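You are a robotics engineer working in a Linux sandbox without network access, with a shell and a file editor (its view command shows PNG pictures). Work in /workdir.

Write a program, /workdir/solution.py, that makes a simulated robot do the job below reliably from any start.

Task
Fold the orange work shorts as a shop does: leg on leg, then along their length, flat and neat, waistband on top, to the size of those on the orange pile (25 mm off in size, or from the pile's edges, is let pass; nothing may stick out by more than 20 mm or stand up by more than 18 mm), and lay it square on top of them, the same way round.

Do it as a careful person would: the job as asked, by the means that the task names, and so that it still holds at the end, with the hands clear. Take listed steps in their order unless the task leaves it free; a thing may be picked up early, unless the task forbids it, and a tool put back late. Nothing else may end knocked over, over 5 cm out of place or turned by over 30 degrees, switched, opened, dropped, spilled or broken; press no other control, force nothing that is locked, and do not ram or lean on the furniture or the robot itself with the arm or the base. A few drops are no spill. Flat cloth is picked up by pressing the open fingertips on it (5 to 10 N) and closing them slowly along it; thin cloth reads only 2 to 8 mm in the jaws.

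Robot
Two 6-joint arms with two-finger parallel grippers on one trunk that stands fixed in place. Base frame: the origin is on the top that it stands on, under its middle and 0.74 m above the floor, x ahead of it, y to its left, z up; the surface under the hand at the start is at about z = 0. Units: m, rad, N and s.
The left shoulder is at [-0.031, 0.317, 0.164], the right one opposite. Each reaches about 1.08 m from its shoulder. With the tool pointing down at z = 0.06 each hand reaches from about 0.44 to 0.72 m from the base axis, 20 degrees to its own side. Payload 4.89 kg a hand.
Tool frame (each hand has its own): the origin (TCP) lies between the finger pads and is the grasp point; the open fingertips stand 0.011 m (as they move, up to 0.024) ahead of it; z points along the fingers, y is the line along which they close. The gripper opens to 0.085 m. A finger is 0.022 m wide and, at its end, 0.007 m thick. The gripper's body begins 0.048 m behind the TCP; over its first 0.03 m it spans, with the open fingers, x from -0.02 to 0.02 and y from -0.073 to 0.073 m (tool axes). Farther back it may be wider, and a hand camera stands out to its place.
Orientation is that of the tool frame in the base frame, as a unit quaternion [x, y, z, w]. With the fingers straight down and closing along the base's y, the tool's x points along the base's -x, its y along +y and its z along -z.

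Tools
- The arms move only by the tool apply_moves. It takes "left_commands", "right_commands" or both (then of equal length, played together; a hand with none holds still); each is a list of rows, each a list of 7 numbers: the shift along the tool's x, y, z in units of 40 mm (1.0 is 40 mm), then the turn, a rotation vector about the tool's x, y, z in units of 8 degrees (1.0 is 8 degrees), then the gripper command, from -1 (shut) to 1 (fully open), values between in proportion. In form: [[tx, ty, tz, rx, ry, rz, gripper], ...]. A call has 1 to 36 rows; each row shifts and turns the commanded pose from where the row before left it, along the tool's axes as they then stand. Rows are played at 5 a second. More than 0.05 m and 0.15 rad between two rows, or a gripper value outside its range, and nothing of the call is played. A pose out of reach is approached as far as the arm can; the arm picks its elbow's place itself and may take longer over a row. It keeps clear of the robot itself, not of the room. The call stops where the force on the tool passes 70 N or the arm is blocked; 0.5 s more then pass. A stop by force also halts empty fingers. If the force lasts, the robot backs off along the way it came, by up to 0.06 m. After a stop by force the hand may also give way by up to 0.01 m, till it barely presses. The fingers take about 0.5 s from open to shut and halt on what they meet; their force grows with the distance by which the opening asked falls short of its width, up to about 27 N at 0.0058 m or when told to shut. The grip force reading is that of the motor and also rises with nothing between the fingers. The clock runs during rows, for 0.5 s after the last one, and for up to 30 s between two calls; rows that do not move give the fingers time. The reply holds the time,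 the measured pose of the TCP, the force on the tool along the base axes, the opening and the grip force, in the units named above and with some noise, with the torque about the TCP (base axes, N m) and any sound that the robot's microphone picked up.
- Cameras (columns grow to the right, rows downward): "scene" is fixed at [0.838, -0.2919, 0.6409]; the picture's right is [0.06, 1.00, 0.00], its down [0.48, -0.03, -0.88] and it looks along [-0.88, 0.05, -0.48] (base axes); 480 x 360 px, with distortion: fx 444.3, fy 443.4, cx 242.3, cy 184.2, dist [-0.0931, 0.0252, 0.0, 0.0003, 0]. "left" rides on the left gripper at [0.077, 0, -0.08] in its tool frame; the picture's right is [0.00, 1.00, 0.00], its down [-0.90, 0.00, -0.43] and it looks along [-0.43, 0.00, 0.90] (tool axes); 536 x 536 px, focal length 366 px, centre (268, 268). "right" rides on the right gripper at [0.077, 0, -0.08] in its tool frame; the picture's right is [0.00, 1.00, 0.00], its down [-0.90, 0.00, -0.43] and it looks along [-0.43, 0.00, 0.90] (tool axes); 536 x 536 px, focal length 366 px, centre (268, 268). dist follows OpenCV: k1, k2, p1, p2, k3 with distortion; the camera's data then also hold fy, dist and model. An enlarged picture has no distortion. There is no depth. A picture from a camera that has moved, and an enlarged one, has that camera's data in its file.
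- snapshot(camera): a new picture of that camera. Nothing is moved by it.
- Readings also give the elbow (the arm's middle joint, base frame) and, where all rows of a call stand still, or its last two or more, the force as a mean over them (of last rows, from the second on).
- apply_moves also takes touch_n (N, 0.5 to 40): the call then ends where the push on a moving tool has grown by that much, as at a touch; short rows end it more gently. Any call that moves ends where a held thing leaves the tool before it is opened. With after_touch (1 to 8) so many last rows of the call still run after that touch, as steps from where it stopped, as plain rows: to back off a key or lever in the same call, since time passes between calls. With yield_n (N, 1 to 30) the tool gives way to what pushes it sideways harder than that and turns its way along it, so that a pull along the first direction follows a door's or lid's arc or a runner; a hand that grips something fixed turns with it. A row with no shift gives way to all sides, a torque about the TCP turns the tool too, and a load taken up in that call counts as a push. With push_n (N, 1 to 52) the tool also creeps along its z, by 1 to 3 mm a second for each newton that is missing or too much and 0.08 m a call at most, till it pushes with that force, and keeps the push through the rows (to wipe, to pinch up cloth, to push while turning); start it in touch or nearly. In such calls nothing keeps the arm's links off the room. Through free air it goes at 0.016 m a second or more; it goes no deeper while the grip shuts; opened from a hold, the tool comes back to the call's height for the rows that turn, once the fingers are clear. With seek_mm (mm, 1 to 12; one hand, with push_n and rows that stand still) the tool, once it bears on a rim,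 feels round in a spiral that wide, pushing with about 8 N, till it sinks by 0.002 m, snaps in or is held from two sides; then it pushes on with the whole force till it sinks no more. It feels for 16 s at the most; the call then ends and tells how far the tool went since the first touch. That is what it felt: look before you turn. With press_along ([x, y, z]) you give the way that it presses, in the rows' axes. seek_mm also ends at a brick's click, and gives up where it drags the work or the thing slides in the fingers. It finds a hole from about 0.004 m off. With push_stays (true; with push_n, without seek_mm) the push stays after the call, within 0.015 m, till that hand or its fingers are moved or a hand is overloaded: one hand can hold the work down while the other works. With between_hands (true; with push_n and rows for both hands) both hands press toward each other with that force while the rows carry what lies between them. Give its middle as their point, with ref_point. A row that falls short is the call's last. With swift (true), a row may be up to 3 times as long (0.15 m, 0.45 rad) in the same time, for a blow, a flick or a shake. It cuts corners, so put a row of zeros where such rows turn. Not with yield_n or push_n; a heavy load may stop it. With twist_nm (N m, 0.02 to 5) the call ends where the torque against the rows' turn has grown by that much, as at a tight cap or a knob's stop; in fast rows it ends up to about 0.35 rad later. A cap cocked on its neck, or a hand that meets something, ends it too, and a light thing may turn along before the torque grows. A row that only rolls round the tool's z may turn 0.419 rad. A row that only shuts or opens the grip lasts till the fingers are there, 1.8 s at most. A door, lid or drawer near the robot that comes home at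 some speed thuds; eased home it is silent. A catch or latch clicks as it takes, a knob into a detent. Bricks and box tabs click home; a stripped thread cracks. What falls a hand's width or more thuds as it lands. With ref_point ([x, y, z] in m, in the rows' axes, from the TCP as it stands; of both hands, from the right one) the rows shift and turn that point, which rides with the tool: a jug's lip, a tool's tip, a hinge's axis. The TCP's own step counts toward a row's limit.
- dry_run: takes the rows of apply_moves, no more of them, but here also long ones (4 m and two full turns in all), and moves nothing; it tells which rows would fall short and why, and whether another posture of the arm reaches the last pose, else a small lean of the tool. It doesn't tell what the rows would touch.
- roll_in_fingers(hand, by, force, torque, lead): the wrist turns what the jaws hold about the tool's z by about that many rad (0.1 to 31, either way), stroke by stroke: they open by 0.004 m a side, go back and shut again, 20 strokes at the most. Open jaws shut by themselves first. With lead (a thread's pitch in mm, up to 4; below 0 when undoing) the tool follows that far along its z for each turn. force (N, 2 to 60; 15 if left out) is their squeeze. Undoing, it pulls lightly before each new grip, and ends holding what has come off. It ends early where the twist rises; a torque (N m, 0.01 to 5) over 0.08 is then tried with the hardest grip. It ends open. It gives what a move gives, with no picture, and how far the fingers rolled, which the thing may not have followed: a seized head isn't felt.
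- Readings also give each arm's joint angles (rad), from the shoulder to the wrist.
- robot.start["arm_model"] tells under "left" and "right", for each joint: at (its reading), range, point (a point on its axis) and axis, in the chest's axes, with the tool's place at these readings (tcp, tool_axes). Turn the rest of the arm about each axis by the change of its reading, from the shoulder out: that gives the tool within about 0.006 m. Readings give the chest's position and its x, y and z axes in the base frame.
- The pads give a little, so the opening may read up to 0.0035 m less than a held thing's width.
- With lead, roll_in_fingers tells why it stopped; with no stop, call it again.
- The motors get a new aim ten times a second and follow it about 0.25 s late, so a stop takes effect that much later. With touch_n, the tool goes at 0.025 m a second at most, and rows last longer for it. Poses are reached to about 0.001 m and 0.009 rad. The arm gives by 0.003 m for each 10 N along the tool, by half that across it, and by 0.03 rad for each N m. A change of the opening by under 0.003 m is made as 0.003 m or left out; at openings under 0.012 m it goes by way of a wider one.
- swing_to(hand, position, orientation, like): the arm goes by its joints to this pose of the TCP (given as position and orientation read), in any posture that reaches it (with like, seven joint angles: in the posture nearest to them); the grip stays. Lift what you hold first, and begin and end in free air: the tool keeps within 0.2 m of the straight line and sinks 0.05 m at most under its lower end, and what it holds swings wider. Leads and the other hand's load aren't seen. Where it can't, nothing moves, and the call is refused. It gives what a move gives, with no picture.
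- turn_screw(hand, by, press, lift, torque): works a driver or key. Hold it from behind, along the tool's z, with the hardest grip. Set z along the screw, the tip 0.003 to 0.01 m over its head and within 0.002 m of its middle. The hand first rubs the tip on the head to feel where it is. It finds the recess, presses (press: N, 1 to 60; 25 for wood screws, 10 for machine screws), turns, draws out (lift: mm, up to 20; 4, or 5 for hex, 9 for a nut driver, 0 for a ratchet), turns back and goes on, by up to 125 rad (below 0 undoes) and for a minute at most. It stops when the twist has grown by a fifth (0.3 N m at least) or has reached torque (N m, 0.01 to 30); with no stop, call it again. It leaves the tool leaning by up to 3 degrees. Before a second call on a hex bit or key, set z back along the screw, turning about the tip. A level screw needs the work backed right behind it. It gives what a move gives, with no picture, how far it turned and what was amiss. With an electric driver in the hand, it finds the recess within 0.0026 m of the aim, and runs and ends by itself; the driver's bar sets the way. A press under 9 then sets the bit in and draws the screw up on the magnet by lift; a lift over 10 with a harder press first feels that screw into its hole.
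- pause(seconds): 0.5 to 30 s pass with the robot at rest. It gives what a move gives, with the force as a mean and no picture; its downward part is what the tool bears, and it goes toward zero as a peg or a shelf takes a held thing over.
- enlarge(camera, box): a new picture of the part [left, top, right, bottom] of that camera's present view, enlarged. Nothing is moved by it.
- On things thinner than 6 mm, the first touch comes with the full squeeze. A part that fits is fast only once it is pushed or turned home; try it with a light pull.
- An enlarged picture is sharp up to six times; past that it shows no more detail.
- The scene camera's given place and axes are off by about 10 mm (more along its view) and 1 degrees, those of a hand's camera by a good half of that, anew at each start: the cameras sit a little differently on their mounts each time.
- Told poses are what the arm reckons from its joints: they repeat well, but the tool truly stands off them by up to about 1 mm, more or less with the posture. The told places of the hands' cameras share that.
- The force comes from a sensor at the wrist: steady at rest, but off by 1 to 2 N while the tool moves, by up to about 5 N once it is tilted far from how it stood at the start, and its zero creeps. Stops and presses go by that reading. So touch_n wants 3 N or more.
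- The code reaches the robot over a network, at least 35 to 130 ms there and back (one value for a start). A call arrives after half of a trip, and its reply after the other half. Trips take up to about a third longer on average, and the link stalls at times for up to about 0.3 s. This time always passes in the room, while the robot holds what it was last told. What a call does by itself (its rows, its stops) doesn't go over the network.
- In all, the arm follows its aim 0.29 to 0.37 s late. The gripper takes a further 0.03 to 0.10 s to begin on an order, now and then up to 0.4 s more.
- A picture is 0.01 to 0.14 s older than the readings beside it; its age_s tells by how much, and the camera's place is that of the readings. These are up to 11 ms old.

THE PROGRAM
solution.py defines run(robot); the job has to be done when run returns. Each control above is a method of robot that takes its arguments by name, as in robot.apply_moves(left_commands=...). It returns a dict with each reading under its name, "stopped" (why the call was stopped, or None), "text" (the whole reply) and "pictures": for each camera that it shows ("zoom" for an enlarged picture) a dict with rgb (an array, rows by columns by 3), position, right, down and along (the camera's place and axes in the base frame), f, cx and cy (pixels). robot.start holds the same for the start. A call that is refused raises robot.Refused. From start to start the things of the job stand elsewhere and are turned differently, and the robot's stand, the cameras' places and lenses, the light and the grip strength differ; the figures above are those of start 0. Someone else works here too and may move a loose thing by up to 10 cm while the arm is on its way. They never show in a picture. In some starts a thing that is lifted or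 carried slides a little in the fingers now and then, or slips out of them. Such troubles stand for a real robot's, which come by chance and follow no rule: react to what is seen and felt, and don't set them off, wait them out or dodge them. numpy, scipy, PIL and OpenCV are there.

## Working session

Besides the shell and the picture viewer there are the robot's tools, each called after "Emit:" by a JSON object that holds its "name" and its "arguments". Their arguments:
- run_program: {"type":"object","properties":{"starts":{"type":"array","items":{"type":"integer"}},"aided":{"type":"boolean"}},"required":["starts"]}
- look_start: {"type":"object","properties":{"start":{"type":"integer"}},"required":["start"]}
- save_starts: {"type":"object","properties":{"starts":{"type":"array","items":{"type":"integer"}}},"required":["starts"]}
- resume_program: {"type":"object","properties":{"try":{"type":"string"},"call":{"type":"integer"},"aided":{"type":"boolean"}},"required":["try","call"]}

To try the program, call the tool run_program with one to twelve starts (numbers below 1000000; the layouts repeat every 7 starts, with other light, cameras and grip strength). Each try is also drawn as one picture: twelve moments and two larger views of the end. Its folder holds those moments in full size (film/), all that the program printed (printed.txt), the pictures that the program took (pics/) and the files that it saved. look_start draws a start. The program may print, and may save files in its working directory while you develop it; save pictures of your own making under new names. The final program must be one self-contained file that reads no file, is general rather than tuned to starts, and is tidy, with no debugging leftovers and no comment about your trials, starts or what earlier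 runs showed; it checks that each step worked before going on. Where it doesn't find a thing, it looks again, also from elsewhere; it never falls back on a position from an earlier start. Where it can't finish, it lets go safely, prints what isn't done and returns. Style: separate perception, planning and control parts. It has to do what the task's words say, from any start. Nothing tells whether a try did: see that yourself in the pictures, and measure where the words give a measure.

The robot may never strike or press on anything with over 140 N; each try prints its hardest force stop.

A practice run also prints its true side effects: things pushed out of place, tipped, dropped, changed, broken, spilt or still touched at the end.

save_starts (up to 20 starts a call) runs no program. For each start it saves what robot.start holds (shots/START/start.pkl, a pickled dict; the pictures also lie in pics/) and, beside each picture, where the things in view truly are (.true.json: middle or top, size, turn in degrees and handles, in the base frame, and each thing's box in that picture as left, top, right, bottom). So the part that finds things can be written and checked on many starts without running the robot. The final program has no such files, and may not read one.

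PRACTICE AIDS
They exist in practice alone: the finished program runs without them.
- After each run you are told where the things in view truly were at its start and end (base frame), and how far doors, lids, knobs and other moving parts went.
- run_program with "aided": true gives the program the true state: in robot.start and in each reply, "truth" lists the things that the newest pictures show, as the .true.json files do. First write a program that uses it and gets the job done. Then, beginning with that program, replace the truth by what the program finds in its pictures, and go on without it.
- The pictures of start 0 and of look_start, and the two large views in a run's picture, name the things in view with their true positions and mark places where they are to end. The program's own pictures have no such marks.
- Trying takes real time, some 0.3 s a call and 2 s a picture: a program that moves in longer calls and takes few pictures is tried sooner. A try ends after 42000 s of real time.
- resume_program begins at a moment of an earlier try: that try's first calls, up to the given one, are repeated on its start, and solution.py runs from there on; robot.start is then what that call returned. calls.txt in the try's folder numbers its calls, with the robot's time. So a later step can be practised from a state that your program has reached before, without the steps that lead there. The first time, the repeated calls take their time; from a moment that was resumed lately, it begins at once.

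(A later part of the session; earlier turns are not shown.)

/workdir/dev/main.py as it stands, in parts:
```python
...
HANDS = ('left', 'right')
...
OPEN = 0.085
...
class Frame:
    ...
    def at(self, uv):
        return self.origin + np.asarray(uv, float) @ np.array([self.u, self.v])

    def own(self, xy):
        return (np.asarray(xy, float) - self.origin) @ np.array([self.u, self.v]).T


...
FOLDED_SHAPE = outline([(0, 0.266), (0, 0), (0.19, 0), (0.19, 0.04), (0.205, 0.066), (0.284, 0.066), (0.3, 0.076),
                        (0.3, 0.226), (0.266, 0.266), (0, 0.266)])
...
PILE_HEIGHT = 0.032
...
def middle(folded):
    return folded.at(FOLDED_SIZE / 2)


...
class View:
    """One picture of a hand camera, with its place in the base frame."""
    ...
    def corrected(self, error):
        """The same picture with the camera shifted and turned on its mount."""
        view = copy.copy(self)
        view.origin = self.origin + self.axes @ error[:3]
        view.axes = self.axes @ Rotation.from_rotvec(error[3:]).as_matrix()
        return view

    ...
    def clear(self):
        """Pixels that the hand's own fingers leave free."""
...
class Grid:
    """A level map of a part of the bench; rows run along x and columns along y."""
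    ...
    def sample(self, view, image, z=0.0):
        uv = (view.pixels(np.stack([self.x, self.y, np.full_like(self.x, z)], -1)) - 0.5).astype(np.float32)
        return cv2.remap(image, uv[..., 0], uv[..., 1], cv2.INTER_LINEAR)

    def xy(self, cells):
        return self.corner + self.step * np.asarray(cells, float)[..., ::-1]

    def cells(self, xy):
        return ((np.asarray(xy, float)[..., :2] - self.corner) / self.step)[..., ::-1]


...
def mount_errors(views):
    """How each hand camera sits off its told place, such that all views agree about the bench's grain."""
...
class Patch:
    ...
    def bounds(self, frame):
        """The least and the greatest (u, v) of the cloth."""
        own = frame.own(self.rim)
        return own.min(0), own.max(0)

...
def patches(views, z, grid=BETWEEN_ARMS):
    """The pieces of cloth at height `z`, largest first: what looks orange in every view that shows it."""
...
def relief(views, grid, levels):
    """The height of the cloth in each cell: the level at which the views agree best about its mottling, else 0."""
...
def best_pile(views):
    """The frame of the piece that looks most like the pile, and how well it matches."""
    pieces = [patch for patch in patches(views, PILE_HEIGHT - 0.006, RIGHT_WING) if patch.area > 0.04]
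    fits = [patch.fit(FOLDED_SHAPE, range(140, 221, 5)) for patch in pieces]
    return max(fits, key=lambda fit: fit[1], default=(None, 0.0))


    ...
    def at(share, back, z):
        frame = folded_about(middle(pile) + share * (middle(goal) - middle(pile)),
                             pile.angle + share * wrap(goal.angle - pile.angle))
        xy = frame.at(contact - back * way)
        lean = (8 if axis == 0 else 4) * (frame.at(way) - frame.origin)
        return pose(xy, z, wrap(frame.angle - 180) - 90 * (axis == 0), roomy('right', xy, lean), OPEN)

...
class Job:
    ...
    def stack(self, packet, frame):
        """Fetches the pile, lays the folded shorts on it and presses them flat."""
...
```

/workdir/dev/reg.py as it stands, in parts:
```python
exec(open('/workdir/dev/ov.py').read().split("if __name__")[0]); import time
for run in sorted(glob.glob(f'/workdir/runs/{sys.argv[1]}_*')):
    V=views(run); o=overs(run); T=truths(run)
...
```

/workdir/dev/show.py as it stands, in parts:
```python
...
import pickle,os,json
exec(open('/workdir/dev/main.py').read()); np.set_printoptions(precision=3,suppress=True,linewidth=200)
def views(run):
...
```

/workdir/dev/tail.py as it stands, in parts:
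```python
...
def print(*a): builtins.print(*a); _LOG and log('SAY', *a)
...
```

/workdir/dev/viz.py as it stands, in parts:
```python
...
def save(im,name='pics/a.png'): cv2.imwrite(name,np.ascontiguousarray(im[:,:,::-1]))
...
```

Emit:
{"name": "run_program", "arguments": {"starts": [168,169,170,171,172,173,174,175,176,177,178,179]}}

```text
start 168: the program ran to its end; ended at 247 s after 113 calls; force stops 0; side effects: none; picture: runs/024_start168/film.png
truly, at the start (base frame, m): orange work shorts middle [0.077, -0.173, 0.03], its own corners (two of the hem, then the upper outer ends) [[0.02, -0.175, 0.001], [0.109, -0.068, 0.002], [0.053, -0.143, 0.029], [0.187, -0.122, 0.002]], the middle of its top edge [0.156, -0.108, 0.002], 22% lying open; folded orange shorts middle [0.207, -0.688, 0.024], turned -84.0 degrees; folded orange shorts middle [0.19, -0.699, 0.008], turned -86.0 degrees
truly, at the end (base frame, m): orange work shorts middle [0.194, -0.679, 0.042], its own corners (two of the hem, then the upper outer ends) [[0.268, -0.806, 0.033], [0.334, -0.816, 0.037], [0.341, -0.706, 0.04], [0.347, -0.685, 0.048]], the middle of its top edge [0.32, -0.53, 0.035], 32% lying open; folded orange shorts middle [0.211, -0.706, 0.024], turned -81.0 degrees
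The shorts lie folded on the pile.

start 169: the program ran to its end; ended at 1001 s after 449 calls; force stops 0; side effects: none; picture: runs/024_start169/film.png
truly, at the start (base frame, m): orange work shorts middle [0.077, -0.173, 0.03], its own corners (two of the hem, then the upper outer ends) [[0.02, -0.175, 0.001], [0.109, -0.068, 0.002], [0.053, -0.143, 0.029], [0.187, -0.122, 0.002]], the middle of its top edge [0.156, -0.108, 0.002], 22% lying open
truly, at the end (base frame, m): orange work shorts middle [0.077, -0.67, 0.042], its own corners (two of the hem, then the upper outer ends) [[0.187, -0.813, 0.03], [0.162, -0.805, 0.034], [0.22, -0.693, 0.052], [0.236, -0.679, 0.042]], the middle of its top edge [0.189, -0.538, 0.042], 31% lying open
Taking the job up again: the shorts do not lie flat on the pile
The shorts lie folded on the pile.

start 170: the program ran to its end; ended at 773 s after 334 calls; force stops 0; side effects: none; picture: runs/024_start170/film.png
truly, at the start (base frame, m): orange work shorts middle [0.077, -0.173, 0.03], its own corners (two of the hem, then the upper outer ends) [[0.02, -0.175, 0.001], [0.109, -0.068, 0.002], [0.053, -0.143, 0.029], [0.187, -0.122, 0.002]], the middle of its top edge [0.156, -0.108, 0.002], 22% lying open; folded orange shorts middle [0.135, -0.678, 0.024], turned -81.0 degrees; folded orange shorts middle [0.12, -0.688, 0.008], turned -84.0 degrees
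truly, at the end (base frame, m): orange work shorts middle [0.123, -0.669, 0.043], its own corners (two of the hem, then the upper outer ends) [[0.241, -0.809, 0.047], [0.151, -0.76, 0.033], [0.278, -0.693, 0.049], [0.279, -0.681, 0.042]], the middle of its top edge [0.237, -0.514, 0.045], 30% lying open
The shorts lie folded on the pile.

start 171: the program ran to its end; ended at 250 s after 113 calls; force stops 0; side effects: none; picture: runs/024_start171/film.png
truly, at the start (base frame, m): orange work shorts middle [0.077, -0.173, 0.03], its own corners (two of the hem, then the upper outer ends) [[0.02, -0.175, 0.001], [0.109, -0.068, 0.002], [0.053, -0.143, 0.029], [0.187, -0.122, 0.002]], the middle of its top edge [0.156, -0.108, 0.002], 22% lying open
truly, at the end (base frame, m): orange work shorts middle [0.103, -0.684, 0.041], its own corners (two of the hem, then the upper outer ends) [[0.151, -0.831, 0.034], [0.185, -0.866, 0.027], [0.247, -0.736, 0.039], [0.231, -0.752, 0.055]], the middle of its top edge [0.263, -0.573, 0.051], 32% lying open
The shorts lie folded on the pile.

start 172: the program ran to its end; ended at 240 s after 113 calls; force stops 0; side effects: none; picture: runs/024_start172/film.png
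truly, at the start (base frame, m): orange work shorts middle [0.077, -0.173, 0.03], its own corners (two of the hem, then the upper outer ends) [[0.02, -0.175, 0.001], [0.109, -0.068, 0.002], [0.053, -0.143, 0.029], [0.187, -0.122, 0.002]], the middle of its top edge [0.156, -0.108, 0.002], 22% lying open; folded orange shorts middle [0.206, -0.673, 0.024], turned -77.0 degrees; folded orange shorts middle [0.192, -0.682, 0.008], turned -79.0 degrees
truly, at the end (base frame, m): orange work shorts middle [0.188, -0.668, 0.041], its own corners (two of the hem, then the upper outer ends) [[0.286, -0.8, 0.033], [0.336, -0.8, 0.032], [0.336, -0.657, 0.037], [0.338, -0.682, 0.053]], the middle of its top edge [0.294, -0.504, 0.048], 32% lying open; folded orange shorts middle [0.213, -0.688, 0.024], turned -74.0 degrees
The shorts lie folded on the pile.

start 173: the program ran to its end; ended at 300 s after 140 calls; force stops 0; side effects: none; picture: runs/024_start173/film.png
truly, at the start (base frame, m): orange work shorts middle [0.077, -0.173, 0.03], its own corners (two of the hem, then the upper outer ends) [[0.02, -0.175, 0.001], [0.109, -0.068, 0.002], [0.053, -0.143, 0.029], [0.187, -0.122, 0.002]], the middle of its top edge [0.156, -0.108, 0.002], 22% lying open
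truly, at the end (base frame, m): orange work shorts middle [0.133, -0.675, 0.042], its own corners (two of the hem, then the upper outer ends) [[0.22, -0.801, 0.036], [0.271, -0.784, 0.013], [0.273, -0.682, 0.04], [0.277, -0.685, 0.058]], the middle of its top edge [0.225, -0.51, 0.035], 31% lying open
The shorts lie folded on the pile.

start 174: the program ran to its end; ended at 256 s after 114 calls; force stops 0; side effects: none; picture: runs/024_start174/film.png
truly, at the start (base frame, m): orange work shorts middle [0.077, -0.173, 0.03], its own corners (two of the hem, then the upper outer ends) [[0.02, -0.175, 0.001], [0.109, -0.068, 0.002], [0.053, -0.143, 0.029], [0.187, -0.122, 0.002]], the middle of its top edge [0.156, -0.108, 0.002], 22% lying open
truly, at the end (base frame, m): orange work shorts middle [0.063, -0.668, 0.041], its own corners (two of the hem, then the upper outer ends) [[0.143, -0.802, 0.034], [0.18, -0.816, 0.035], [0.21, -0.682, 0.039], [0.199, -0.715, 0.051]], the middle of its top edge [0.193, -0.529, 0.051], 31% lying open
The shorts lie folded on the pile.

start 175: the program ran to its end; ended at 981 s after 429 calls; force stops 0; side effects: none; picture: runs/024_start175/film.png
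truly, at the start (base frame, m): orange work shorts middle [0.077, -0.173, 0.03], its own corners (two of the hem, then the upper outer ends) [[0.02, -0.175, 0.001], [0.109, -0.068, 0.002], [0.053, -0.143, 0.029], [0.187, -0.122, 0.002]], the middle of its top edge [0.156, -0.108, 0.002], 22% lying open; folded orange shorts middle [0.207, -0.687, 0.024], turned -84.0 degrees; folded orange shorts middle [0.19, -0.699, 0.008], turned -86.0 degrees
truly, at the end (base frame, m): orange work shorts middle [0.209, 0.058, 0.014], its own corners (two of the hem, then the upper outer ends) [[0.453, 0.17, 0.01], [0.165, -0.322, 0.004], [0.279, 0.088, 0.022], [0.16, 0.318, 0.005]], the middle of its top edge [0.182, 0.209, 0.006], 47% lying open
Taking the job up again: the shorts do not lie square on the pile
Taking the job up again: a ply slid out of the fingers
Taking the job up again: the folded shorts are not of the size of those on the pile
Not done: the shorts are not folded on the pile, because the shorts could not be laid flat in time.

start 176: the program ran to its end; ended at 224 s after 102 calls; force stops 0; side effects: none; picture: runs/024_start176/film.png
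truly, at the start (base frame, m): orange work shorts middle [0.077, -0.173, 0.03], its own corners (two of the hem, then the upper outer ends) [[0.02, -0.175, 0.001], [0.109, -0.068, 0.002], [0.053, -0.143, 0.029], [0.187, -0.122, 0.002]], the middle of its top edge [0.156, -0.108, 0.002], 22% lying open
truly, at the end (base frame, m): orange work shorts middle [0.08, -0.661, 0.041], its own corners (two of the hem, then the upper outer ends) [[0.15, -0.779, 0.033], [0.214, -0.794, 0.027], [0.229, -0.651, 0.038], [0.226, -0.691, 0.05]], the middle of its top edge [0.19, -0.508, 0.049], 32% lying open
The shorts lie folded on the pile.

start 177: the program ran to its end; ended at 437 s after 201 calls; force stops 0; side effects: none; picture: runs/024_start177/film.png
truly, at the start (base frame, m): orange work shorts middle [0.077, -0.173, 0.03], its own corners (two of the hem, then the upper outer ends) [[0.02, -0.175, 0.001], [0.109, -0.068, 0.002], [0.053, -0.143, 0.029], [0.187, -0.122, 0.002]], the middle of its top edge [0.156, -0.108, 0.002], 22% lying open
truly, at the end (base frame, m): orange work shorts middle [0.12, -0.664, 0.042], its own corners (two of the hem, then the upper outer ends) [[0.241, -0.792, 0.037], [0.214, -0.812, 0.041], [0.267, -0.708, 0.046], [0.27, -0.663, 0.041]], the middle of its top edge [0.236, -0.525, 0.05], 32% lying open
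Taking the job up again: stopped in row 4 (left hand): the held thing left the tool; the commanded pose is now the measured one
The shorts lie folded on the pile.

start 178: the program ran to its end; ended at 243 s after 113 calls; force stops 0; side effects: none; picture: runs/024_start178/film.png
truly, at the start (base frame, m): orange work shorts middle [0.077, -0.173, 0.03], its own corners (two of the hem, then the upper outer ends) [[0.02, -0.175, 0.001], [0.109, -0.068, 0.002], [0.053, -0.143, 0.029], [0.187, -0.122, 0.002]], the middle of its top edge [0.156, -0.108, 0.002], 22% lying open; folded orange shorts middle [0.109, -0.703, 0.024], turned -100.0 degrees; folded orange shorts middle [0.092, -0.704, 0.008], turned -102.0 degrees
truly, at the end (base frame, m): orange work shorts middle [0.1, -0.691, 0.042], its own corners (two of the hem, then the upper outer ends) [[0.14, -0.836, 0.035], [0.178, -0.875, 0.033], [0.236, -0.75, 0.04], [0.236, -0.747, 0.053]], the middle of its top edge [0.256, -0.572, 0.039], 31% lying open
The shorts lie folded on the pile.

start 179: the program ran to its end; ended at 572 s after 262 calls; force stops 0; side effects: none; picture: runs/024_start179/film.png
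truly, at the start (base frame, m): orange work shorts middle [0.077, -0.173, 0.03], its own corners (two of the hem, then the upper outer ends) [[0.02, -0.175, 0.001], [0.109, -0.068, 0.002], [0.053, -0.143, 0.029], [0.187, -0.122, 0.002]], the middle of its top edge [0.156, -0.108, 0.002], 22% lying open; folded orange shorts middle [0.206, -0.673, 0.024], turned -77.0 degrees; folded orange shorts middle [0.192, -0.682, 0.008], turned -79.0 degrees
truly, at the end (base frame, m): orange work shorts middle [0.189, -0.668, 0.042], its own corners (two of the hem, then the upper outer ends) [[0.307, -0.8, 0.033], [0.24, -0.769, 0.033], [0.329, -0.678, 0.056], [0.344, -0.668, 0.046]], the middle of its top edge [0.285, -0.512, 0.048], 30% lying open; folded orange shorts middle [0.212, -0.684, 0.024], turned -72.0 degrees
Taking the job up again: the folded shorts are not of the size of those on the pile
Taking the job up again: stopped in row 5 (right hand): the held thing left the tool; the commanded pose is now the measured one
The shorts lie folded on the pile.
```

```bash
cd /workdir; ls runs/024_start168 runs/024_start168/pics runs/024_start168/film | head -120; cat runs/024_start168/pics/$(ls runs/024_start168/pics | grep json | tail -1); cat dev/ov.py | head -50
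```

```text
runs/024_start168:
calls.txt
film
film.png
pics
printed.txt
solution.py

runs/024_start168/film:
00_0s.png
01_14s.png
02_38s.png
03_52s.png
04_71s.png
05_86s.png
06_114s.png
07_128s.png
08_158s.png
09_184s.png
10_224s.png
11_247s.png

runs/024_start168/pics:
000_left.json
000_left.png
000_right.json
000_right.png
000_scene.json
000_scene.png
003_left.json
003_left.png
004_right.json
004_right.png
007_left.json
007_left.png
008_right.json
008_right.png
010_left.json
010_left.png
011_right.json
011_right.png
016_left.json
016_left.png
023_right.json
023_right.png
031_left.json
031_left.png
032_right.json
032_right.png
044_left.json
044_left.png
045_right.json
045_right.png
053_left.json
053_left.png
054_right.json
054_right.png
063_left.json
063_left.png
064_right.json
064_right.png
072_left.json
072_left.png
073_right.json
073_right.png
077_right.json
077_right.png
082_right.json
082_right.png
087_right.json
087_right.png
096_right.json
096_right.png
098_right.json
098_right.png
100_right.json
100_right.png
102_right.json
102_right.png
110_right.json
110_right.png
112_right.json
112_right.png
114_right.json
114_right.png
116_right.json
116_right.png
122_right.json
122_right.png
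124_right.json
124_right.png
127_right.json
127_right.png
129_right.json
129_right.png
135_right.json
135_right.png
139_right.json
139_right.png
{"position": [0.2507, -0.5598, 0.5415], "right": [1.0, -0.0022, 0.0018], "down": [-0.0028, -0.905, 0.4253], "along": [0.0006, -0.4253, -0.905], "f": 365.9, "cx": 268.0, "cy": 268.0, "age_s": 0.121}exec(open('/workdir/dev/show.py').read())
def overs(run):
    L=open(run+'/log.txt').read().split('\n'); out={}
    for i,l in enumerate(L):
        if l.startswith('OVER'):
            ks=[int(re.match(r'\[(\d+)\]',x)[1]) for x in L[i+1:i+3] if re.match(r'\[(\d+)\] snap',x)]
            out.setdefault(l.split()[1] if len(l.split())>1 else '',[]).append(ks)
    return out
if __name__=='__main__':
    rn,label=sys.argv[1],sys.argv[2]; ims=[]
    for run in sorted(glob.glob(f'/workdir/runs/{rn}_*'),key=lambda r:int(r.split('start')[1])):
        o=overs(run)
        for ks in o.get(label,[]):
            V=views(run);T=truths(run)
            ims.append(plan([V[k] for k in ks],T=T.get(ks[-1]),label=run.split('start')[1]+label))
    save(tile(ims,3 if len(ims)<10 else 4),'/workdir/pics/a.png')
```

View /workdir/runs/024_start170/film.png

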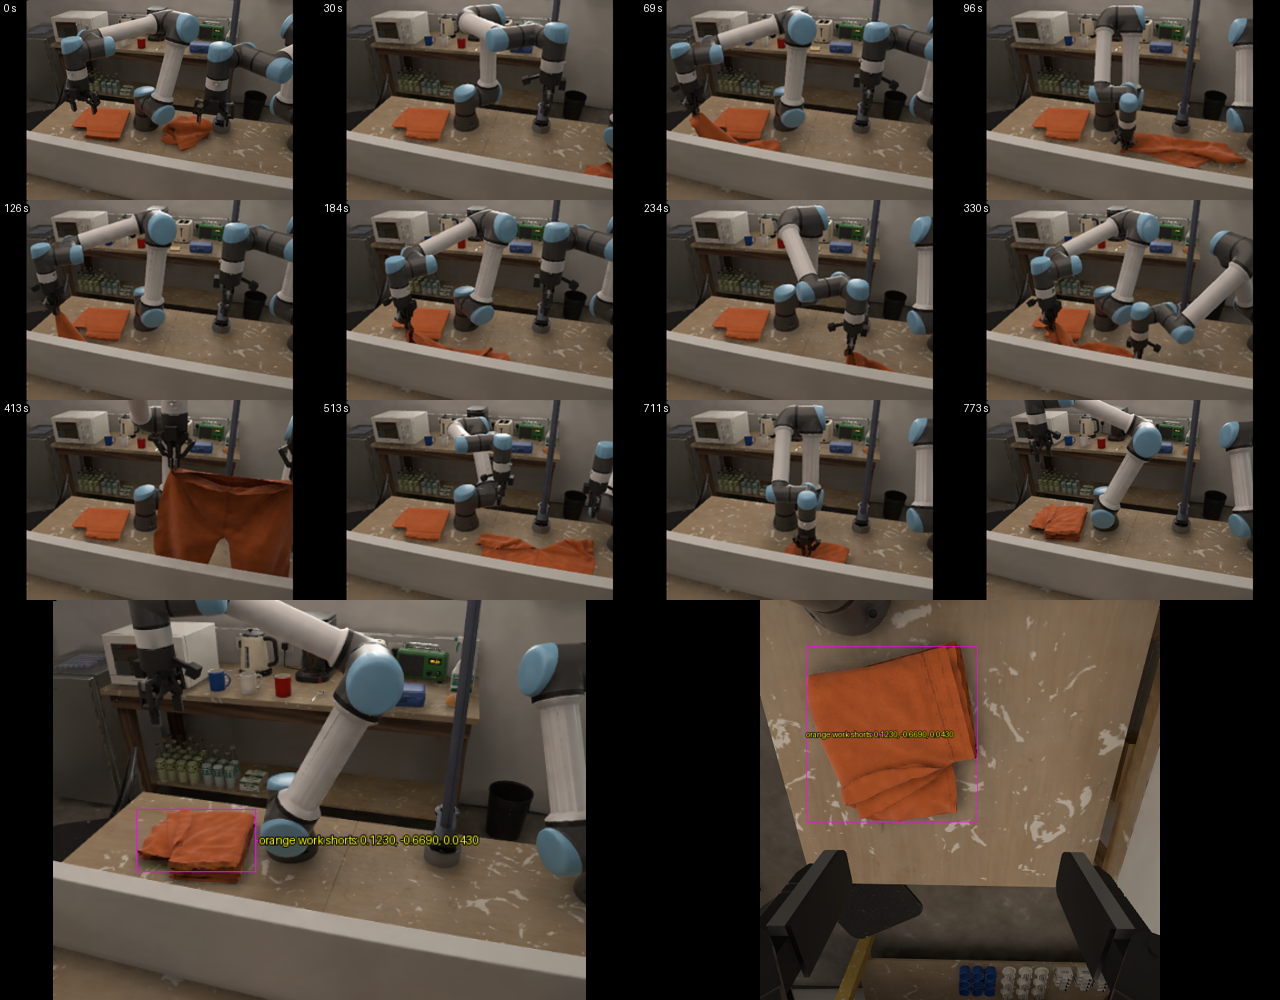

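```bash
cd /workdir && cat dev/show.py | head -40; cat > dev/una.py <<'EOF'
import sys,glob,json,os,pickle
exec(open('/workdir/dev/main.py').read())
from PIL import Image
np.set_printoptions(precision=3,suppress=True,linewidth=200)
def load(run):
    out=[]
    for f in sorted(glob.glob(run+'/pics/*.json')):
        k,cam=os.path.basename(f)[:-5].split('_')[:2]
        if int(k)==0 or cam not in HANDS: continue
        p=json.load(open(f)); p['rgb']=np.array(Image.open(f[:-5]+'.png').convert('RGB')); v=View(p,cam,OPEN); v.k=int(k); out.append(v)
    out.sort(key=lambda v:v.k)
    ef=run+'/errors_off.pkl'
    if not os.path.exists(ef): pickle.dump(mount_errors(out[:6]),open(ef,'wb'))
    e=pickle.load(open(ef,'rb'))
    return [v.corrected(e[v.hand]) for v in out]
def ortho(vs,grid,z,label=''):
    acc=np.zeros((*grid.x.shape,3)); w=np.zeros(grid.x.shape)
    for v in vs:
        c=(grid.sample(v,v.clear()*255,z)==255)*1.0/(1e-3+np.hypot(grid.x-v.origin[0],grid.y-v.origin[1]))**4
        acc+=grid.sample(v,v.rgb,z)*c[...,None]; w+=c
    im=np.clip(acc/np.maximum(w,1e-9)[...,None]*1.25,0,255).astype(np.uint8).copy(); cv2.putText(im,label,(3,13),0,0.45,(255,255,0),1); return im
def tile(ims,c):
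    h=max(i.shape[0] for i in ims); w=max(i.shape[1] for i in ims); S=np.zeros((h*-(-len(ims)//c),w*c,3),np.uint8)
    for n,i in enumerate(ims): S[n//c*h:n//c*h+i.shape[0],n%c*w:n%c*w+i.shape[1]]=i
    return S
def groups(V):
    G=[];i=6
    while i<len(V):
        v=V[i]
        if v.hand=='left' and i+1<len(V) and V[i+1].k==v.k+1: G.append(('pair',V[i:i+2])); i+=2
        elif v.hand=='right' and v.origin[2]<0.425 and i+3<len(V) and all(x.hand=='right' and x.origin[2]<0.425 for x in V[i:i+4]) and V[i+3].k-v.k<=8: G.append(('scan',V[i:i+4])); i+=4
        else: G.append(('pile' if v.hand=='right' and v.origin[2]>0.5 else 'tip',[v])); i+=1
    return G
if __name__=='__main__':
    ims=[];rel=[]
    for run in sorted(glob.glob(f'/workdir/runs/{sys.argv[1]}_*')):
        s=run.split('start')[1]
        if len(sys.argv)>2 and s not in sys.argv[2:]: continue
        G=groups(load(run)); sc=[i for i,g in enumerate(G) if g[0]=='scan']
        if not sc: print(s,'no scan'); continue
        for i in (sc if os.environ.get('ALL') else sc[-1:]):
            pile,m=best_pile([g for g in G[:i] if g[0]=='pile'][-1][1]); vs=G[i][1]; xy=middle(pile)
            grid=Grid(xy[0]-0.18,xy[0]+0.18,xy[1]-0.2,xy[1]+0.2,0.0015); H=relief(vs,grid,PILE_HEIGHT+np.arange(-0.005,0.06,0.0015))
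            mk=ndimage.binary_opening(ndimage.binary_fill_holes(H>0.0335),iterations=2); q=pile.own(np.stack([grid.x[mk],grid.y[mk]],1))
            lo,hi=patches(vs,PILE_HEIGHT+0.012)[0].bounds(pile)
            print(s,vs[0].k,'match',round(m,2),'top',round(H.max(),4),'median',round(np.median(H[mk]),4),'| packet',q.min(0),q.max(0),'size',np.ptp(q,axis=0),'| all orange',lo,hi)
            g2=Grid(xy[0]-0.18,xy[0]+0.18,xy[1]-0.2,xy[1]+0.2,0.001); im=ortho(vs,g2,0.048,f'{s} #{vs[0].k} top {H.max():.3f}')
            cv2.polylines(im,[g2.cells(pile.at(FOLDED_SHAPE)).round().astype(np.int32)],True,(255,255,0),1); ims.append(im)
            r=cv2.applyColorMap(np.clip((H-0.032)/0.045*255,0,255).astype(np.uint8),cv2.COLORMAP_TURBO)[...,::-1].copy(); r=cv2.resize(r,None,fx=1.5,fy=1.5); cv2.putText(r,s,(3,13),0,0.45,(255,255,255),1); rel.append(r)
    Image.fromarray(tile(ims,4)).save('/workdir/pics/a.png'); Image.fromarray(tile(rel,4)).save('/workdir/pics/b.png')
EOF
python3 dev/una.py 024
```

```text
import sys,glob,re; sys.path.insert(0,'/workdir/dev')
import os
if os.path.exists('/workdir/pics/a.png'): os.remove('/workdir/pics/a.png')
from viz import load,save,tile
import pickle,os,json
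exec(open('/workdir/dev/main.py').read()); np.set_printoptions(precision=3,suppress=True,linewidth=200)
def views(run):
    try: E=pickle.load(open(run+'/errors.pkl','rb'))
    except Exception: E={h:np.zeros(6) for h in HANDS}
    out={}; hand='right'; gaps={}; g={h:OPEN for h in HANDS}
    if os.path.exists(run+'/log.txt'):
      for l in open(run+'/log.txt'):
        m=re.match(r'\[(\d+)\] t=.*?g([\d.]+) \|.*?g([\d.]+)',l)
        if m: g=dict(left=float(m[2])/1000,right=float(m[3])/1000)
        m=re.match(r'\[(\d+)\] snap',l)
        if m: gaps[int(m[1])]=g
    calls=[int(l.split()[0]) for l in open(run+'/calls.txt') if l.split()[-1] in('snapshot','enlarge')]
    calls=iter(calls)
    for f in sorted(glob.glob(run+'/pics/*.png'),key=lambda f:int(os.path.basename(f).split('_')[0])):
        k,cam=os.path.basename(f)[:-4].split('_'); k=int(k)
        if k==0: continue
        k=next(calls)
        if cam=='scene': out[k]=(f,cam,'right'); continue
        out[k]=(f,cam,hand:=(cam if cam!='zoom' else hand))
    class L(dict):
        def __getitem__(s,k):
            f,cam,hand=dict.__getitem__(s,k); p=load(f); v=View(p,hand,gaps.get(k,{hand:OPEN})[hand]).corrected(E[hand]); v.cam=cam; return v
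        def cam(s,k): return dict.__getitem__(s,k)[1]
    return L(out)
def truths(run):
    T={}
    for l in open(run+'/log.txt'):
        m=re.match(r'\[(\d+)\] snap \w+ H (\[.*\]) W (\[.*\]) C (\[.*\]) top',l)
        if m: T[int(m[1])]=np.array(eval(m[2])+eval(m[3])+[eval(m[4])])
    return T
G0=Grid(0.05,0.6,-0.42,0.42,0.002)
def plan(vs,grid=G0,z=0.005,T=None,label=''):
    acc=0;W=0
    for v in vs:
        d=np.hypot(grid.x-v.origin[0],grid.y-v.origin[1]); w=(grid.sample(v,(v.clear() if v.cam!='zoom' else np.ones((536,536),np.uint8))*255,z)==255)*np.exp(-d*40)*(v.focal/366)**4+1e-30
168 122 match 0.87 top 0.0585 median 0.051 | packet [-0.011 -0.008] [0.291 0.281] size [0.302 0.289] | all orange [-0.006 -0.008] [0.298 0.279]
169 179 match 0.94 top 0.0705 median 0.0525 | packet [-0.011 -0.013] [0.299 0.257] size [0.311 0.27 ] | all orange [-0.009 -0.009] [0.293 0.259]
170 367 match 0.89 top 0.06 median 0.0525 | packet [-0.008 -0.003] [0.298 0.275] size [0.306 0.278] | all orange [-0.006 -0.002] [0.294 0.277]
171 123 match 0.82 top 0.0585 median 0.0495 | packet [-0.008 -0.006] [0.306 0.278] size [0.314 0.284] | all orange [-0.006 -0.005] [0.301 0.276]
172 123 match 0.87 top 0.057 median 0.0495 | packet [-0.006 -0.002] [0.307 0.278] size [0.313 0.279] | all orange [-0.003  0.001] [0.3   0.277]
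173 154 match 0.85 top 0.0585 median 0.0495 | packet [-0.004 -0.009] [0.297 0.264] size [0.301 0.273] | all orange [-0.001 -0.008] [0.301 0.259]
174 125 match 0.95 top 0.0585 median 0.051 | packet [-0.005 -0.005] [0.299 0.273] size [0.304 0.278] | all orange [-0.002 -0.002] [0.298 0.272]
175 112 match 0.81 top 0.0585 median 0.048 | packet [-0.005  0.004] [0.309 0.292] size [0.314 0.287] | all orange [-0.006  0.003] [0.307 0.29 ]
176 110 match 0.91 top 0.0585 median 0.0495 | packet [ 0.    -0.007] [0.305 0.275] size [0.304 0.282] | all orange [-0.    -0.004] [0.3   0.272]
177 224 match 0.93 top 0.057 median 0.0495 | packet [-0.011 -0.003] [0.303 0.275] size [0.313 0.277] | all orange [-0.008 -0.002] [0.298 0.272]
178 122 match 0.91 top 0.0585 median 0.0495 | packet [-0.006 -0.001] [0.309 0.274] size [0.315 0.275] | all orange [-0.006 -0.001] [0.305 0.273]
179 289 match 0.88 top 0.0585 median 0.051 | packet [-0.007 -0.003] [0.309 0.272] size [0.316 0.275] | all orange [-0.006  0.   ] [0.305 0.272]
```

View /workdir/pics/a.png

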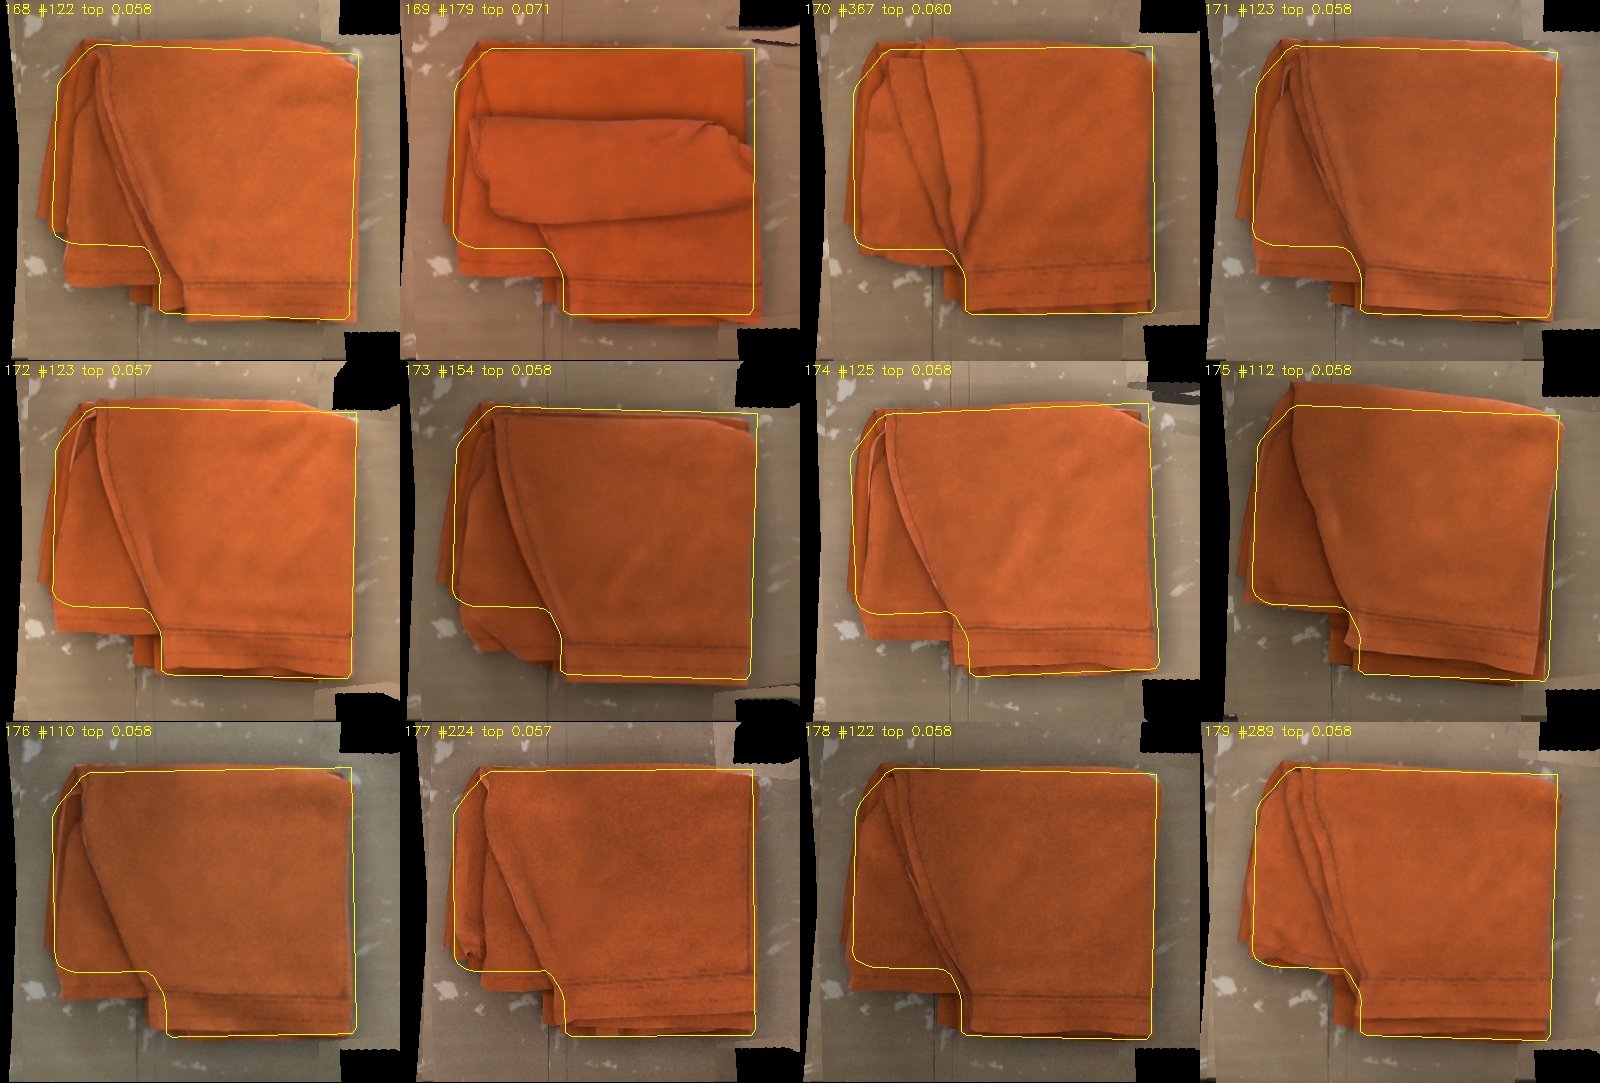

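View /workdir/pics/b.png

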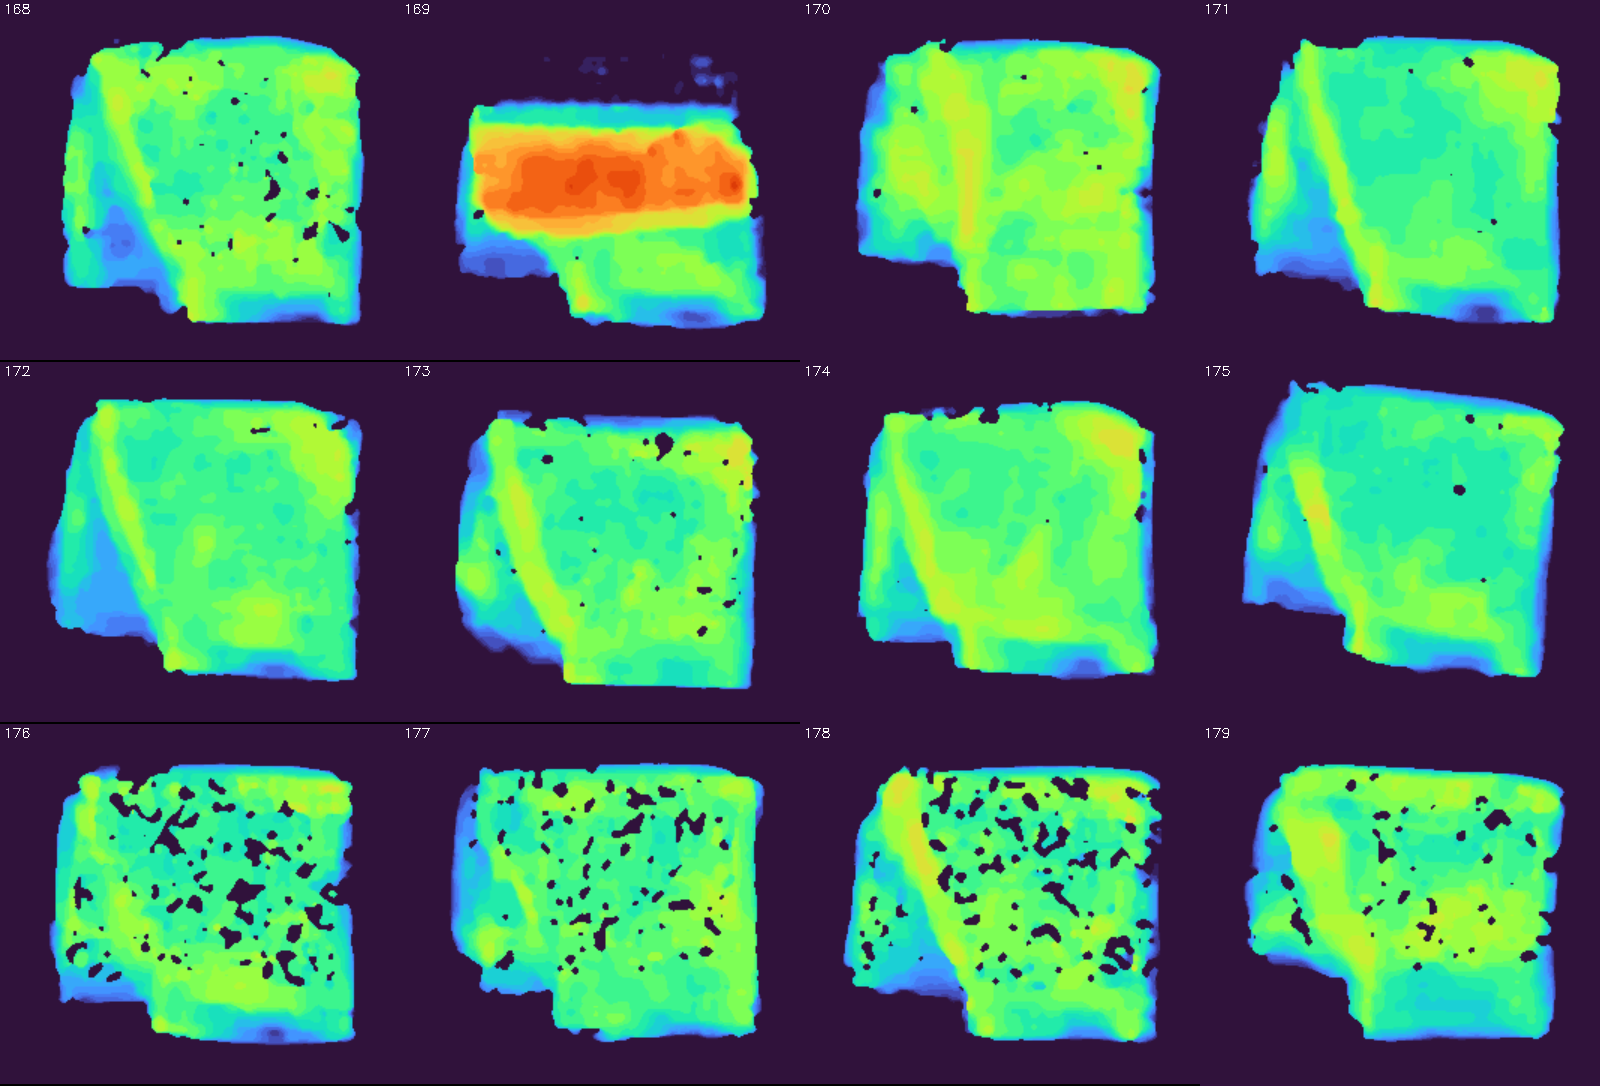

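```bash
cd /workdir && ls runs/024_start169/pics | grep png | wc -l; ls runs/024_start169/pics | grep png | tail -30 | tr '\n' ' '; echo; grep -c snapshot runs/024_start169/calls.txt; tail -45 runs/024_start169/calls.txt | tr '\n' ';'; ls runs/024_start175/pics | grep png | wc -l;  grep -c snapshot runs/024_start175/calls.txt
```

```text
135
398_right.png 407_left.png 408_right.png 414_left.png 415_right.png 422_left.png 424_right.png 430_left.png 431_right.png 434_right.png 438_right.png 442_right.png 450_right.png 452_right.png 454_right.png 456_right.png 462_right.png 464_right.png 466_right.png 468_right.png 474_right.png 476_right.png 478_right.png 480_right.png 485_right.png 487_right.png 489_right.png 491_right.png 496_right.png 501_right.png 
132
405 912.4 s apply_moves;406 912.4 s snapshot;407 914.9 s apply_moves;408 922.8 s apply_moves;409 930.7 s apply_moves;410 933.2 s apply_moves;411 935.3 s apply_moves;412 935.3 s snapshot;413 936.8 s apply_moves;414 936.9 s snapshot;415 938.3 s apply_moves;416 938.4 s snapshot;417 939.7 s apply_moves;418 939.7 s snapshot;419 942.9 s apply_moves;420 950.8 s apply_moves;421 953.7 s apply_moves;422 955.8 s apply_moves;423 955.8 s snapshot;424 957.1 s apply_moves;425 957.2 s snapshot;426 958.6 s apply_moves;427 958.7 s snapshot;428 960.0 s apply_moves;429 960.0 s snapshot;430 963.2 s apply_moves;431 971.1 s apply_moves;432 972.8 s apply_moves;433 974.9 s apply_moves;434 975.0 s snapshot;435 976.3 s apply_moves;436 976.3 s snapshot;437 977.7 s apply_moves;438 977.7 s snapshot;439 979.0 s apply_moves;440 979.1 s snapshot;441 982.0 s apply_moves;442 985.7 s apply_moves;443 990.2 s apply_moves;444 991.9 s apply_moves;445 992.0 s snapshot;446 994.9 s apply_moves;447 998.8 s apply_moves;448 1000.8 s apply_moves;449 1000.9 s snapshot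;117
114
```

View /workdir/runs/024_start169/film.png

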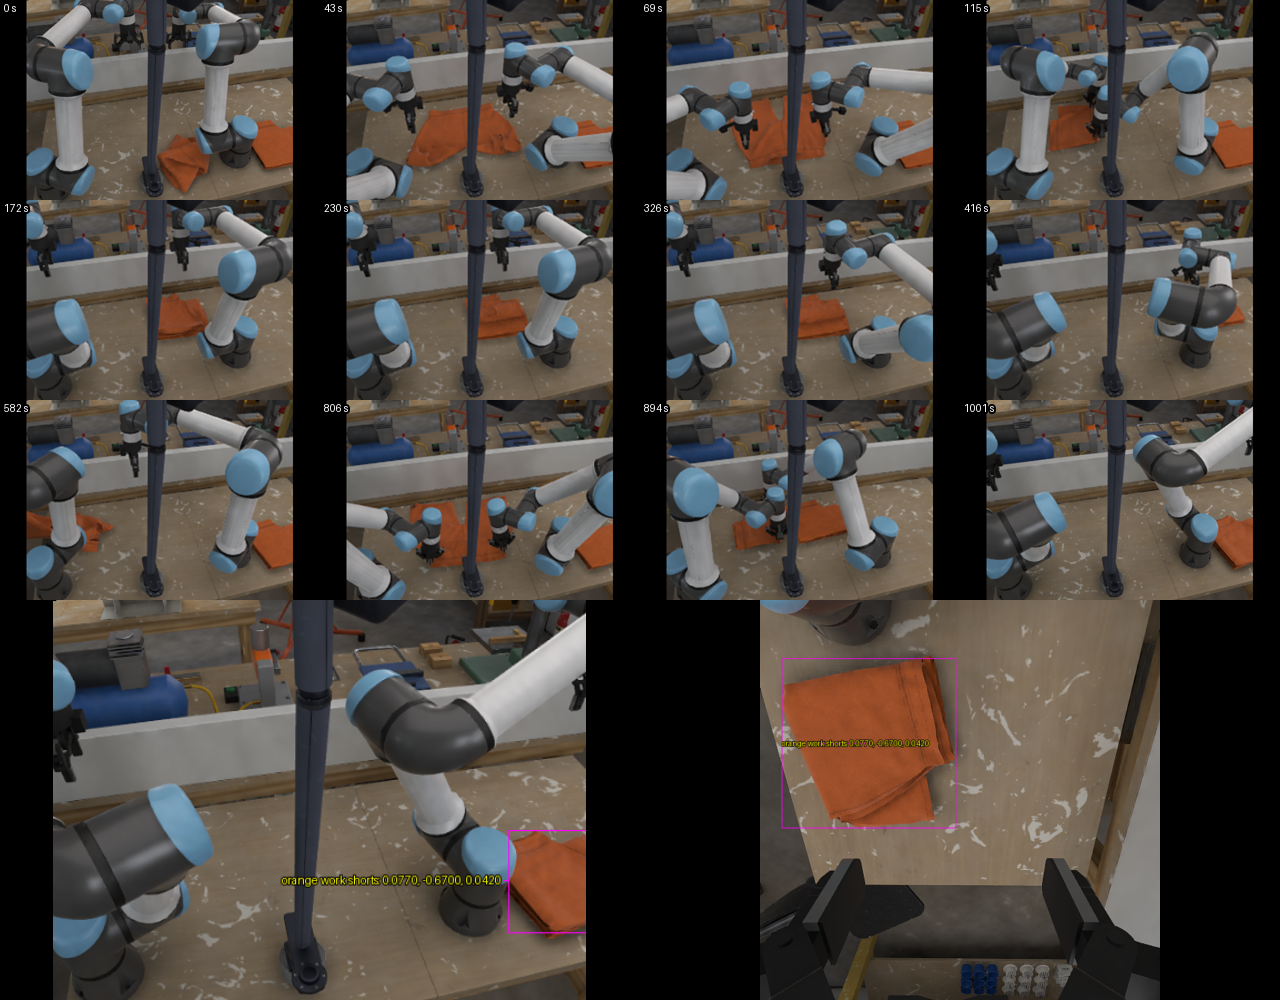

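```bash
cd /workdir && python3 - <<'EOF'
import sys; sys.argv=['x']; __name__='m'
exec(open('/workdir/dev/una.py').read())
for s in (169,175):
    V=load(f'/workdir/runs/024_start{s}'); G=groups(V)
    print(s,[(g[0],g[1][0].k) for g in G])
    if s==169: print([(v.k,v.origin) for v in V[-14:]])
EOF
```

```text
169 [('tip', 16), ('tip', 23), ('pair', 31), ('pair', 43), ('pair', 52), ('pair', 63), ('pair', 72), ('pile', 77), ('pile', 82), ('pile', 87), ('scan', 96), ('tip', 110), ('tip', 112), ('tip', 114), ('tip', 116), ('tip', 125), ('tip', 127), ('tip', 129), ('tip', 131), ('tip', 139), ('tip', 141), ('tip', 143), ('tip', 145), ('tip', 152), ('tip', 155), ('tip', 157), ('tip', 159), ('tip', 166), ('tip', 168), ('tip', 171), ('tip', 173), ('scan', 179), ('tip', 193), ('tip', 195), ('tip', 197), ('tip', 199), ('pair', 210), ('pile', 222), ('pile', 227), ('pile', 231), ('pair', 233), ('tip', 239), ('tip', 241), ('tip', 245), ('tip', 247), ('tip', 252), ('tip', 254), ('tip', 259), ('tip', 262), ('tip', 267), ('tip', 269), ('pair', 276), ('tip', 281), ('tip', 283), ('tip', 287), ('tip', 290), ('tip', 295), ('tip', 297), ('tip', 302), ('tip', 305), ('tip', 310), ('tip', 312), ('pair', 319), ('tip', 324), ('tip', 329), ('tip', 335), ('tip', 337), ('tip', 342), ('tip', 347), ('tip', 349), ('pair', 356), ('tip', 361), ('tip', 366), ('tip', 369), ('tip', 374), ('pair', 380), ('tip', 386), ('tip', 391), ('pair', 397), ('pair', 407), ('pair', 414), ('tip', 422), ('pile', 424), ('pair', 430), ('pile', 434), ('pile', 438), ('pile', 442), ('tip', 450), ('tip', 452), ('tip', 454), ('tip', 456), ('tip', 462), ('tip', 464), ('tip', 466), ('tip', 468), ('tip', 474), ('tip', 476), ('tip', 478), ('tip', 480), ('tip', 485), ('tip', 487), ('tip', 489), ('tip', 491), ('pile', 496), ('pile',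 501)]
[(462, array([ 0.265, -0.317,  0.401])), (464, array([ 0.263, -0.157,  0.425])), (466, array([ 0.421, -0.159,  0.425])), (468, array([ 0.419, -0.317,  0.402])), (474, array([ 0.266, -0.316,  0.402])), (476, array([ 0.262, -0.158,  0.424])), (478, array([ 0.422, -0.158,  0.425])), (480, array([ 0.418, -0.316,  0.402])), (485, array([ 0.266, -0.317,  0.401])), (487, array([ 0.262, -0.158,  0.425])), (489, array([ 0.423, -0.159,  0.426])), (491, array([ 0.419, -0.316,  0.402])), (496, array([ 0.339, -0.525,  0.552])), (501, array([ 0.254, -0.542,  0.553]))]
175 [('tip', 16), ('tip', 23), ('pair', 31), ('tip', 43), ('pile', 45), ('pair', 53), ('pair', 63), ('pair', 72), ('pile', 77), ('pile', 82), ('pile', 87), ('scan', 97), ('scan', 112), ('pair', 125), ('pile', 137), ('pile', 142), ('pile', 147), ('pair', 149), ('tip', 155), ('tip', 157), ('tip', 162), ('pair', 169), ('tip', 174), ('tip', 180), ('tip', 186), ('tip', 188), ('tip', 193), ('tip', 199), ('pair', 206), ('tip', 211), ('tip', 213), ('tip', 218), ('tip', 223), ('pair', 230), ('pair', 241), ('pair', 249), ('pair', 257), ('pair', 266), ('pile', 270), ('pile', 275), ('pile', 279), ('pair', 290), ('pile', 301), ('pile', 306), ('pile', 310), ('pair', 312), ('tip', 317), ('tip', 323), ('tip', 328), ('tip', 330), ('tip', 335), ('tip', 341), ('tip', 343), ('pair', 349), ('tip', 355), ('tip', 360), ('tip', 362), ('tip', 367), ('tip', 370), ('tip', 375), ('tip', 377), ('tip', 382), ('pair', 389), ('pair', 398), ('pair', 408), ('pair', 415), ('pair', 424), ('pair', 431), ('pair', 438), ('tip', 443), ('tip', 445), ('tip', 450), ('tip', 452), ('tip', 457), ('tip', 462), ('tip', 464), ('tip', 470), ('pair', 476)]
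```

```bash
cd /workdir && python3 - <<'EOF'
s=open('dev/una.py').read().replace('0.425','0.445').replace("V[i+1].k==v.k+1","V[i+1].hand=='right' and V[i+1].k-v.k<=2 and V[i+1].origin[2]>0.5")
open('dev/una.py','w').write(s)
EOF
ALL=1 python3 dev/una.py 024 169 175 | cut -c1-170
```

```text
169 96 match 0.94 top 0.075 median 0.051 | packet [-0.014 -0.013] [0.299 0.273] size [0.313 0.286] | all orange [-0.015 -0.011] [0.293 0.273]
169 110 match 0.94 top 0.0915 median 0.0555 | packet [-0.011 -0.013] [0.298 0.262] size [0.309 0.275] | all orange [-0.017 -0.011] [0.293 0.261]
169 125 match 0.94 top 0.0855 median 0.054 | packet [-0.011 -0.013] [0.299 0.257] size [0.311 0.27 ] | all orange [-0.009 -0.011] [0.293 0.259]
169 139 match 0.94 top 0.078 median 0.054 | packet [-0.011 -0.013] [0.299 0.257] size [0.311 0.27 ] | all orange [-0.009 -0.011] [0.293 0.259]
169 152 match 0.94 top 0.072 median 0.054 | packet [-0.011 -0.013] [0.299 0.263] size [0.311 0.276] | all orange [-0.009 -0.009] [0.293 0.259]
169 166 match 0.94 top 0.0705 median 0.054 | packet [-0.011 -0.013] [0.298 0.257] size [0.309 0.27 ] | all orange [-0.009 -0.009] [0.293 0.259]
169 179 match 0.94 top 0.0705 median 0.0525 | packet [-0.011 -0.013] [0.299 0.257] size [0.311 0.27 ] | all orange [-0.009 -0.009] [0.293 0.259]
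169 193 match 0.94 top 0.078 median 0.0525 | packet [-0.011 -0.014] [0.299 0.255] size [0.311 0.27 ] | all orange [-0.009 -0.011] [0.293 0.259]
169 450 match 0.97 top 0.075 median 0.0525 | packet [-0.005 -0.013] [0.304 0.268] size [0.309 0.281] | all orange [-0.005 -0.011] [0.302 0.267]
169 462 match 0.97 top 0.063 median 0.051 | packet [-0.004 -0.013] [0.304 0.273] size [0.309 0.286] | all orange [-0.003 -0.011] [0.302 0.273]
169 474 match 0.97 top 0.0615 median 0.051 | packet [-0.005 -0.012] [0.304 0.273] size [0.309 0.285] | all orange [-0.002 -0.011] [0.301 0.273]
169 485 match 0.97 top 0.0585 median 0.051 | packet [-0.005 -0.013] [0.304 0.272] size [0.309 0.285] | all orange [-0.003 -0.011] [0.302 0.273]
175 97 match 0.81 top 0.0735 median 0.0495 | packet [-0.004  0.001] [0.309 0.282] size [0.313 0.281] | all orange [-0.009  0.003] [0.307 0.285]
175 112 match 0.81 top 0.0585 median 0.048 | packet [-0.005  0.004] [0.309 0.292] size [0.314 0.287] | all orange [-0.006  0.003] [0.307 0.29 ]
```

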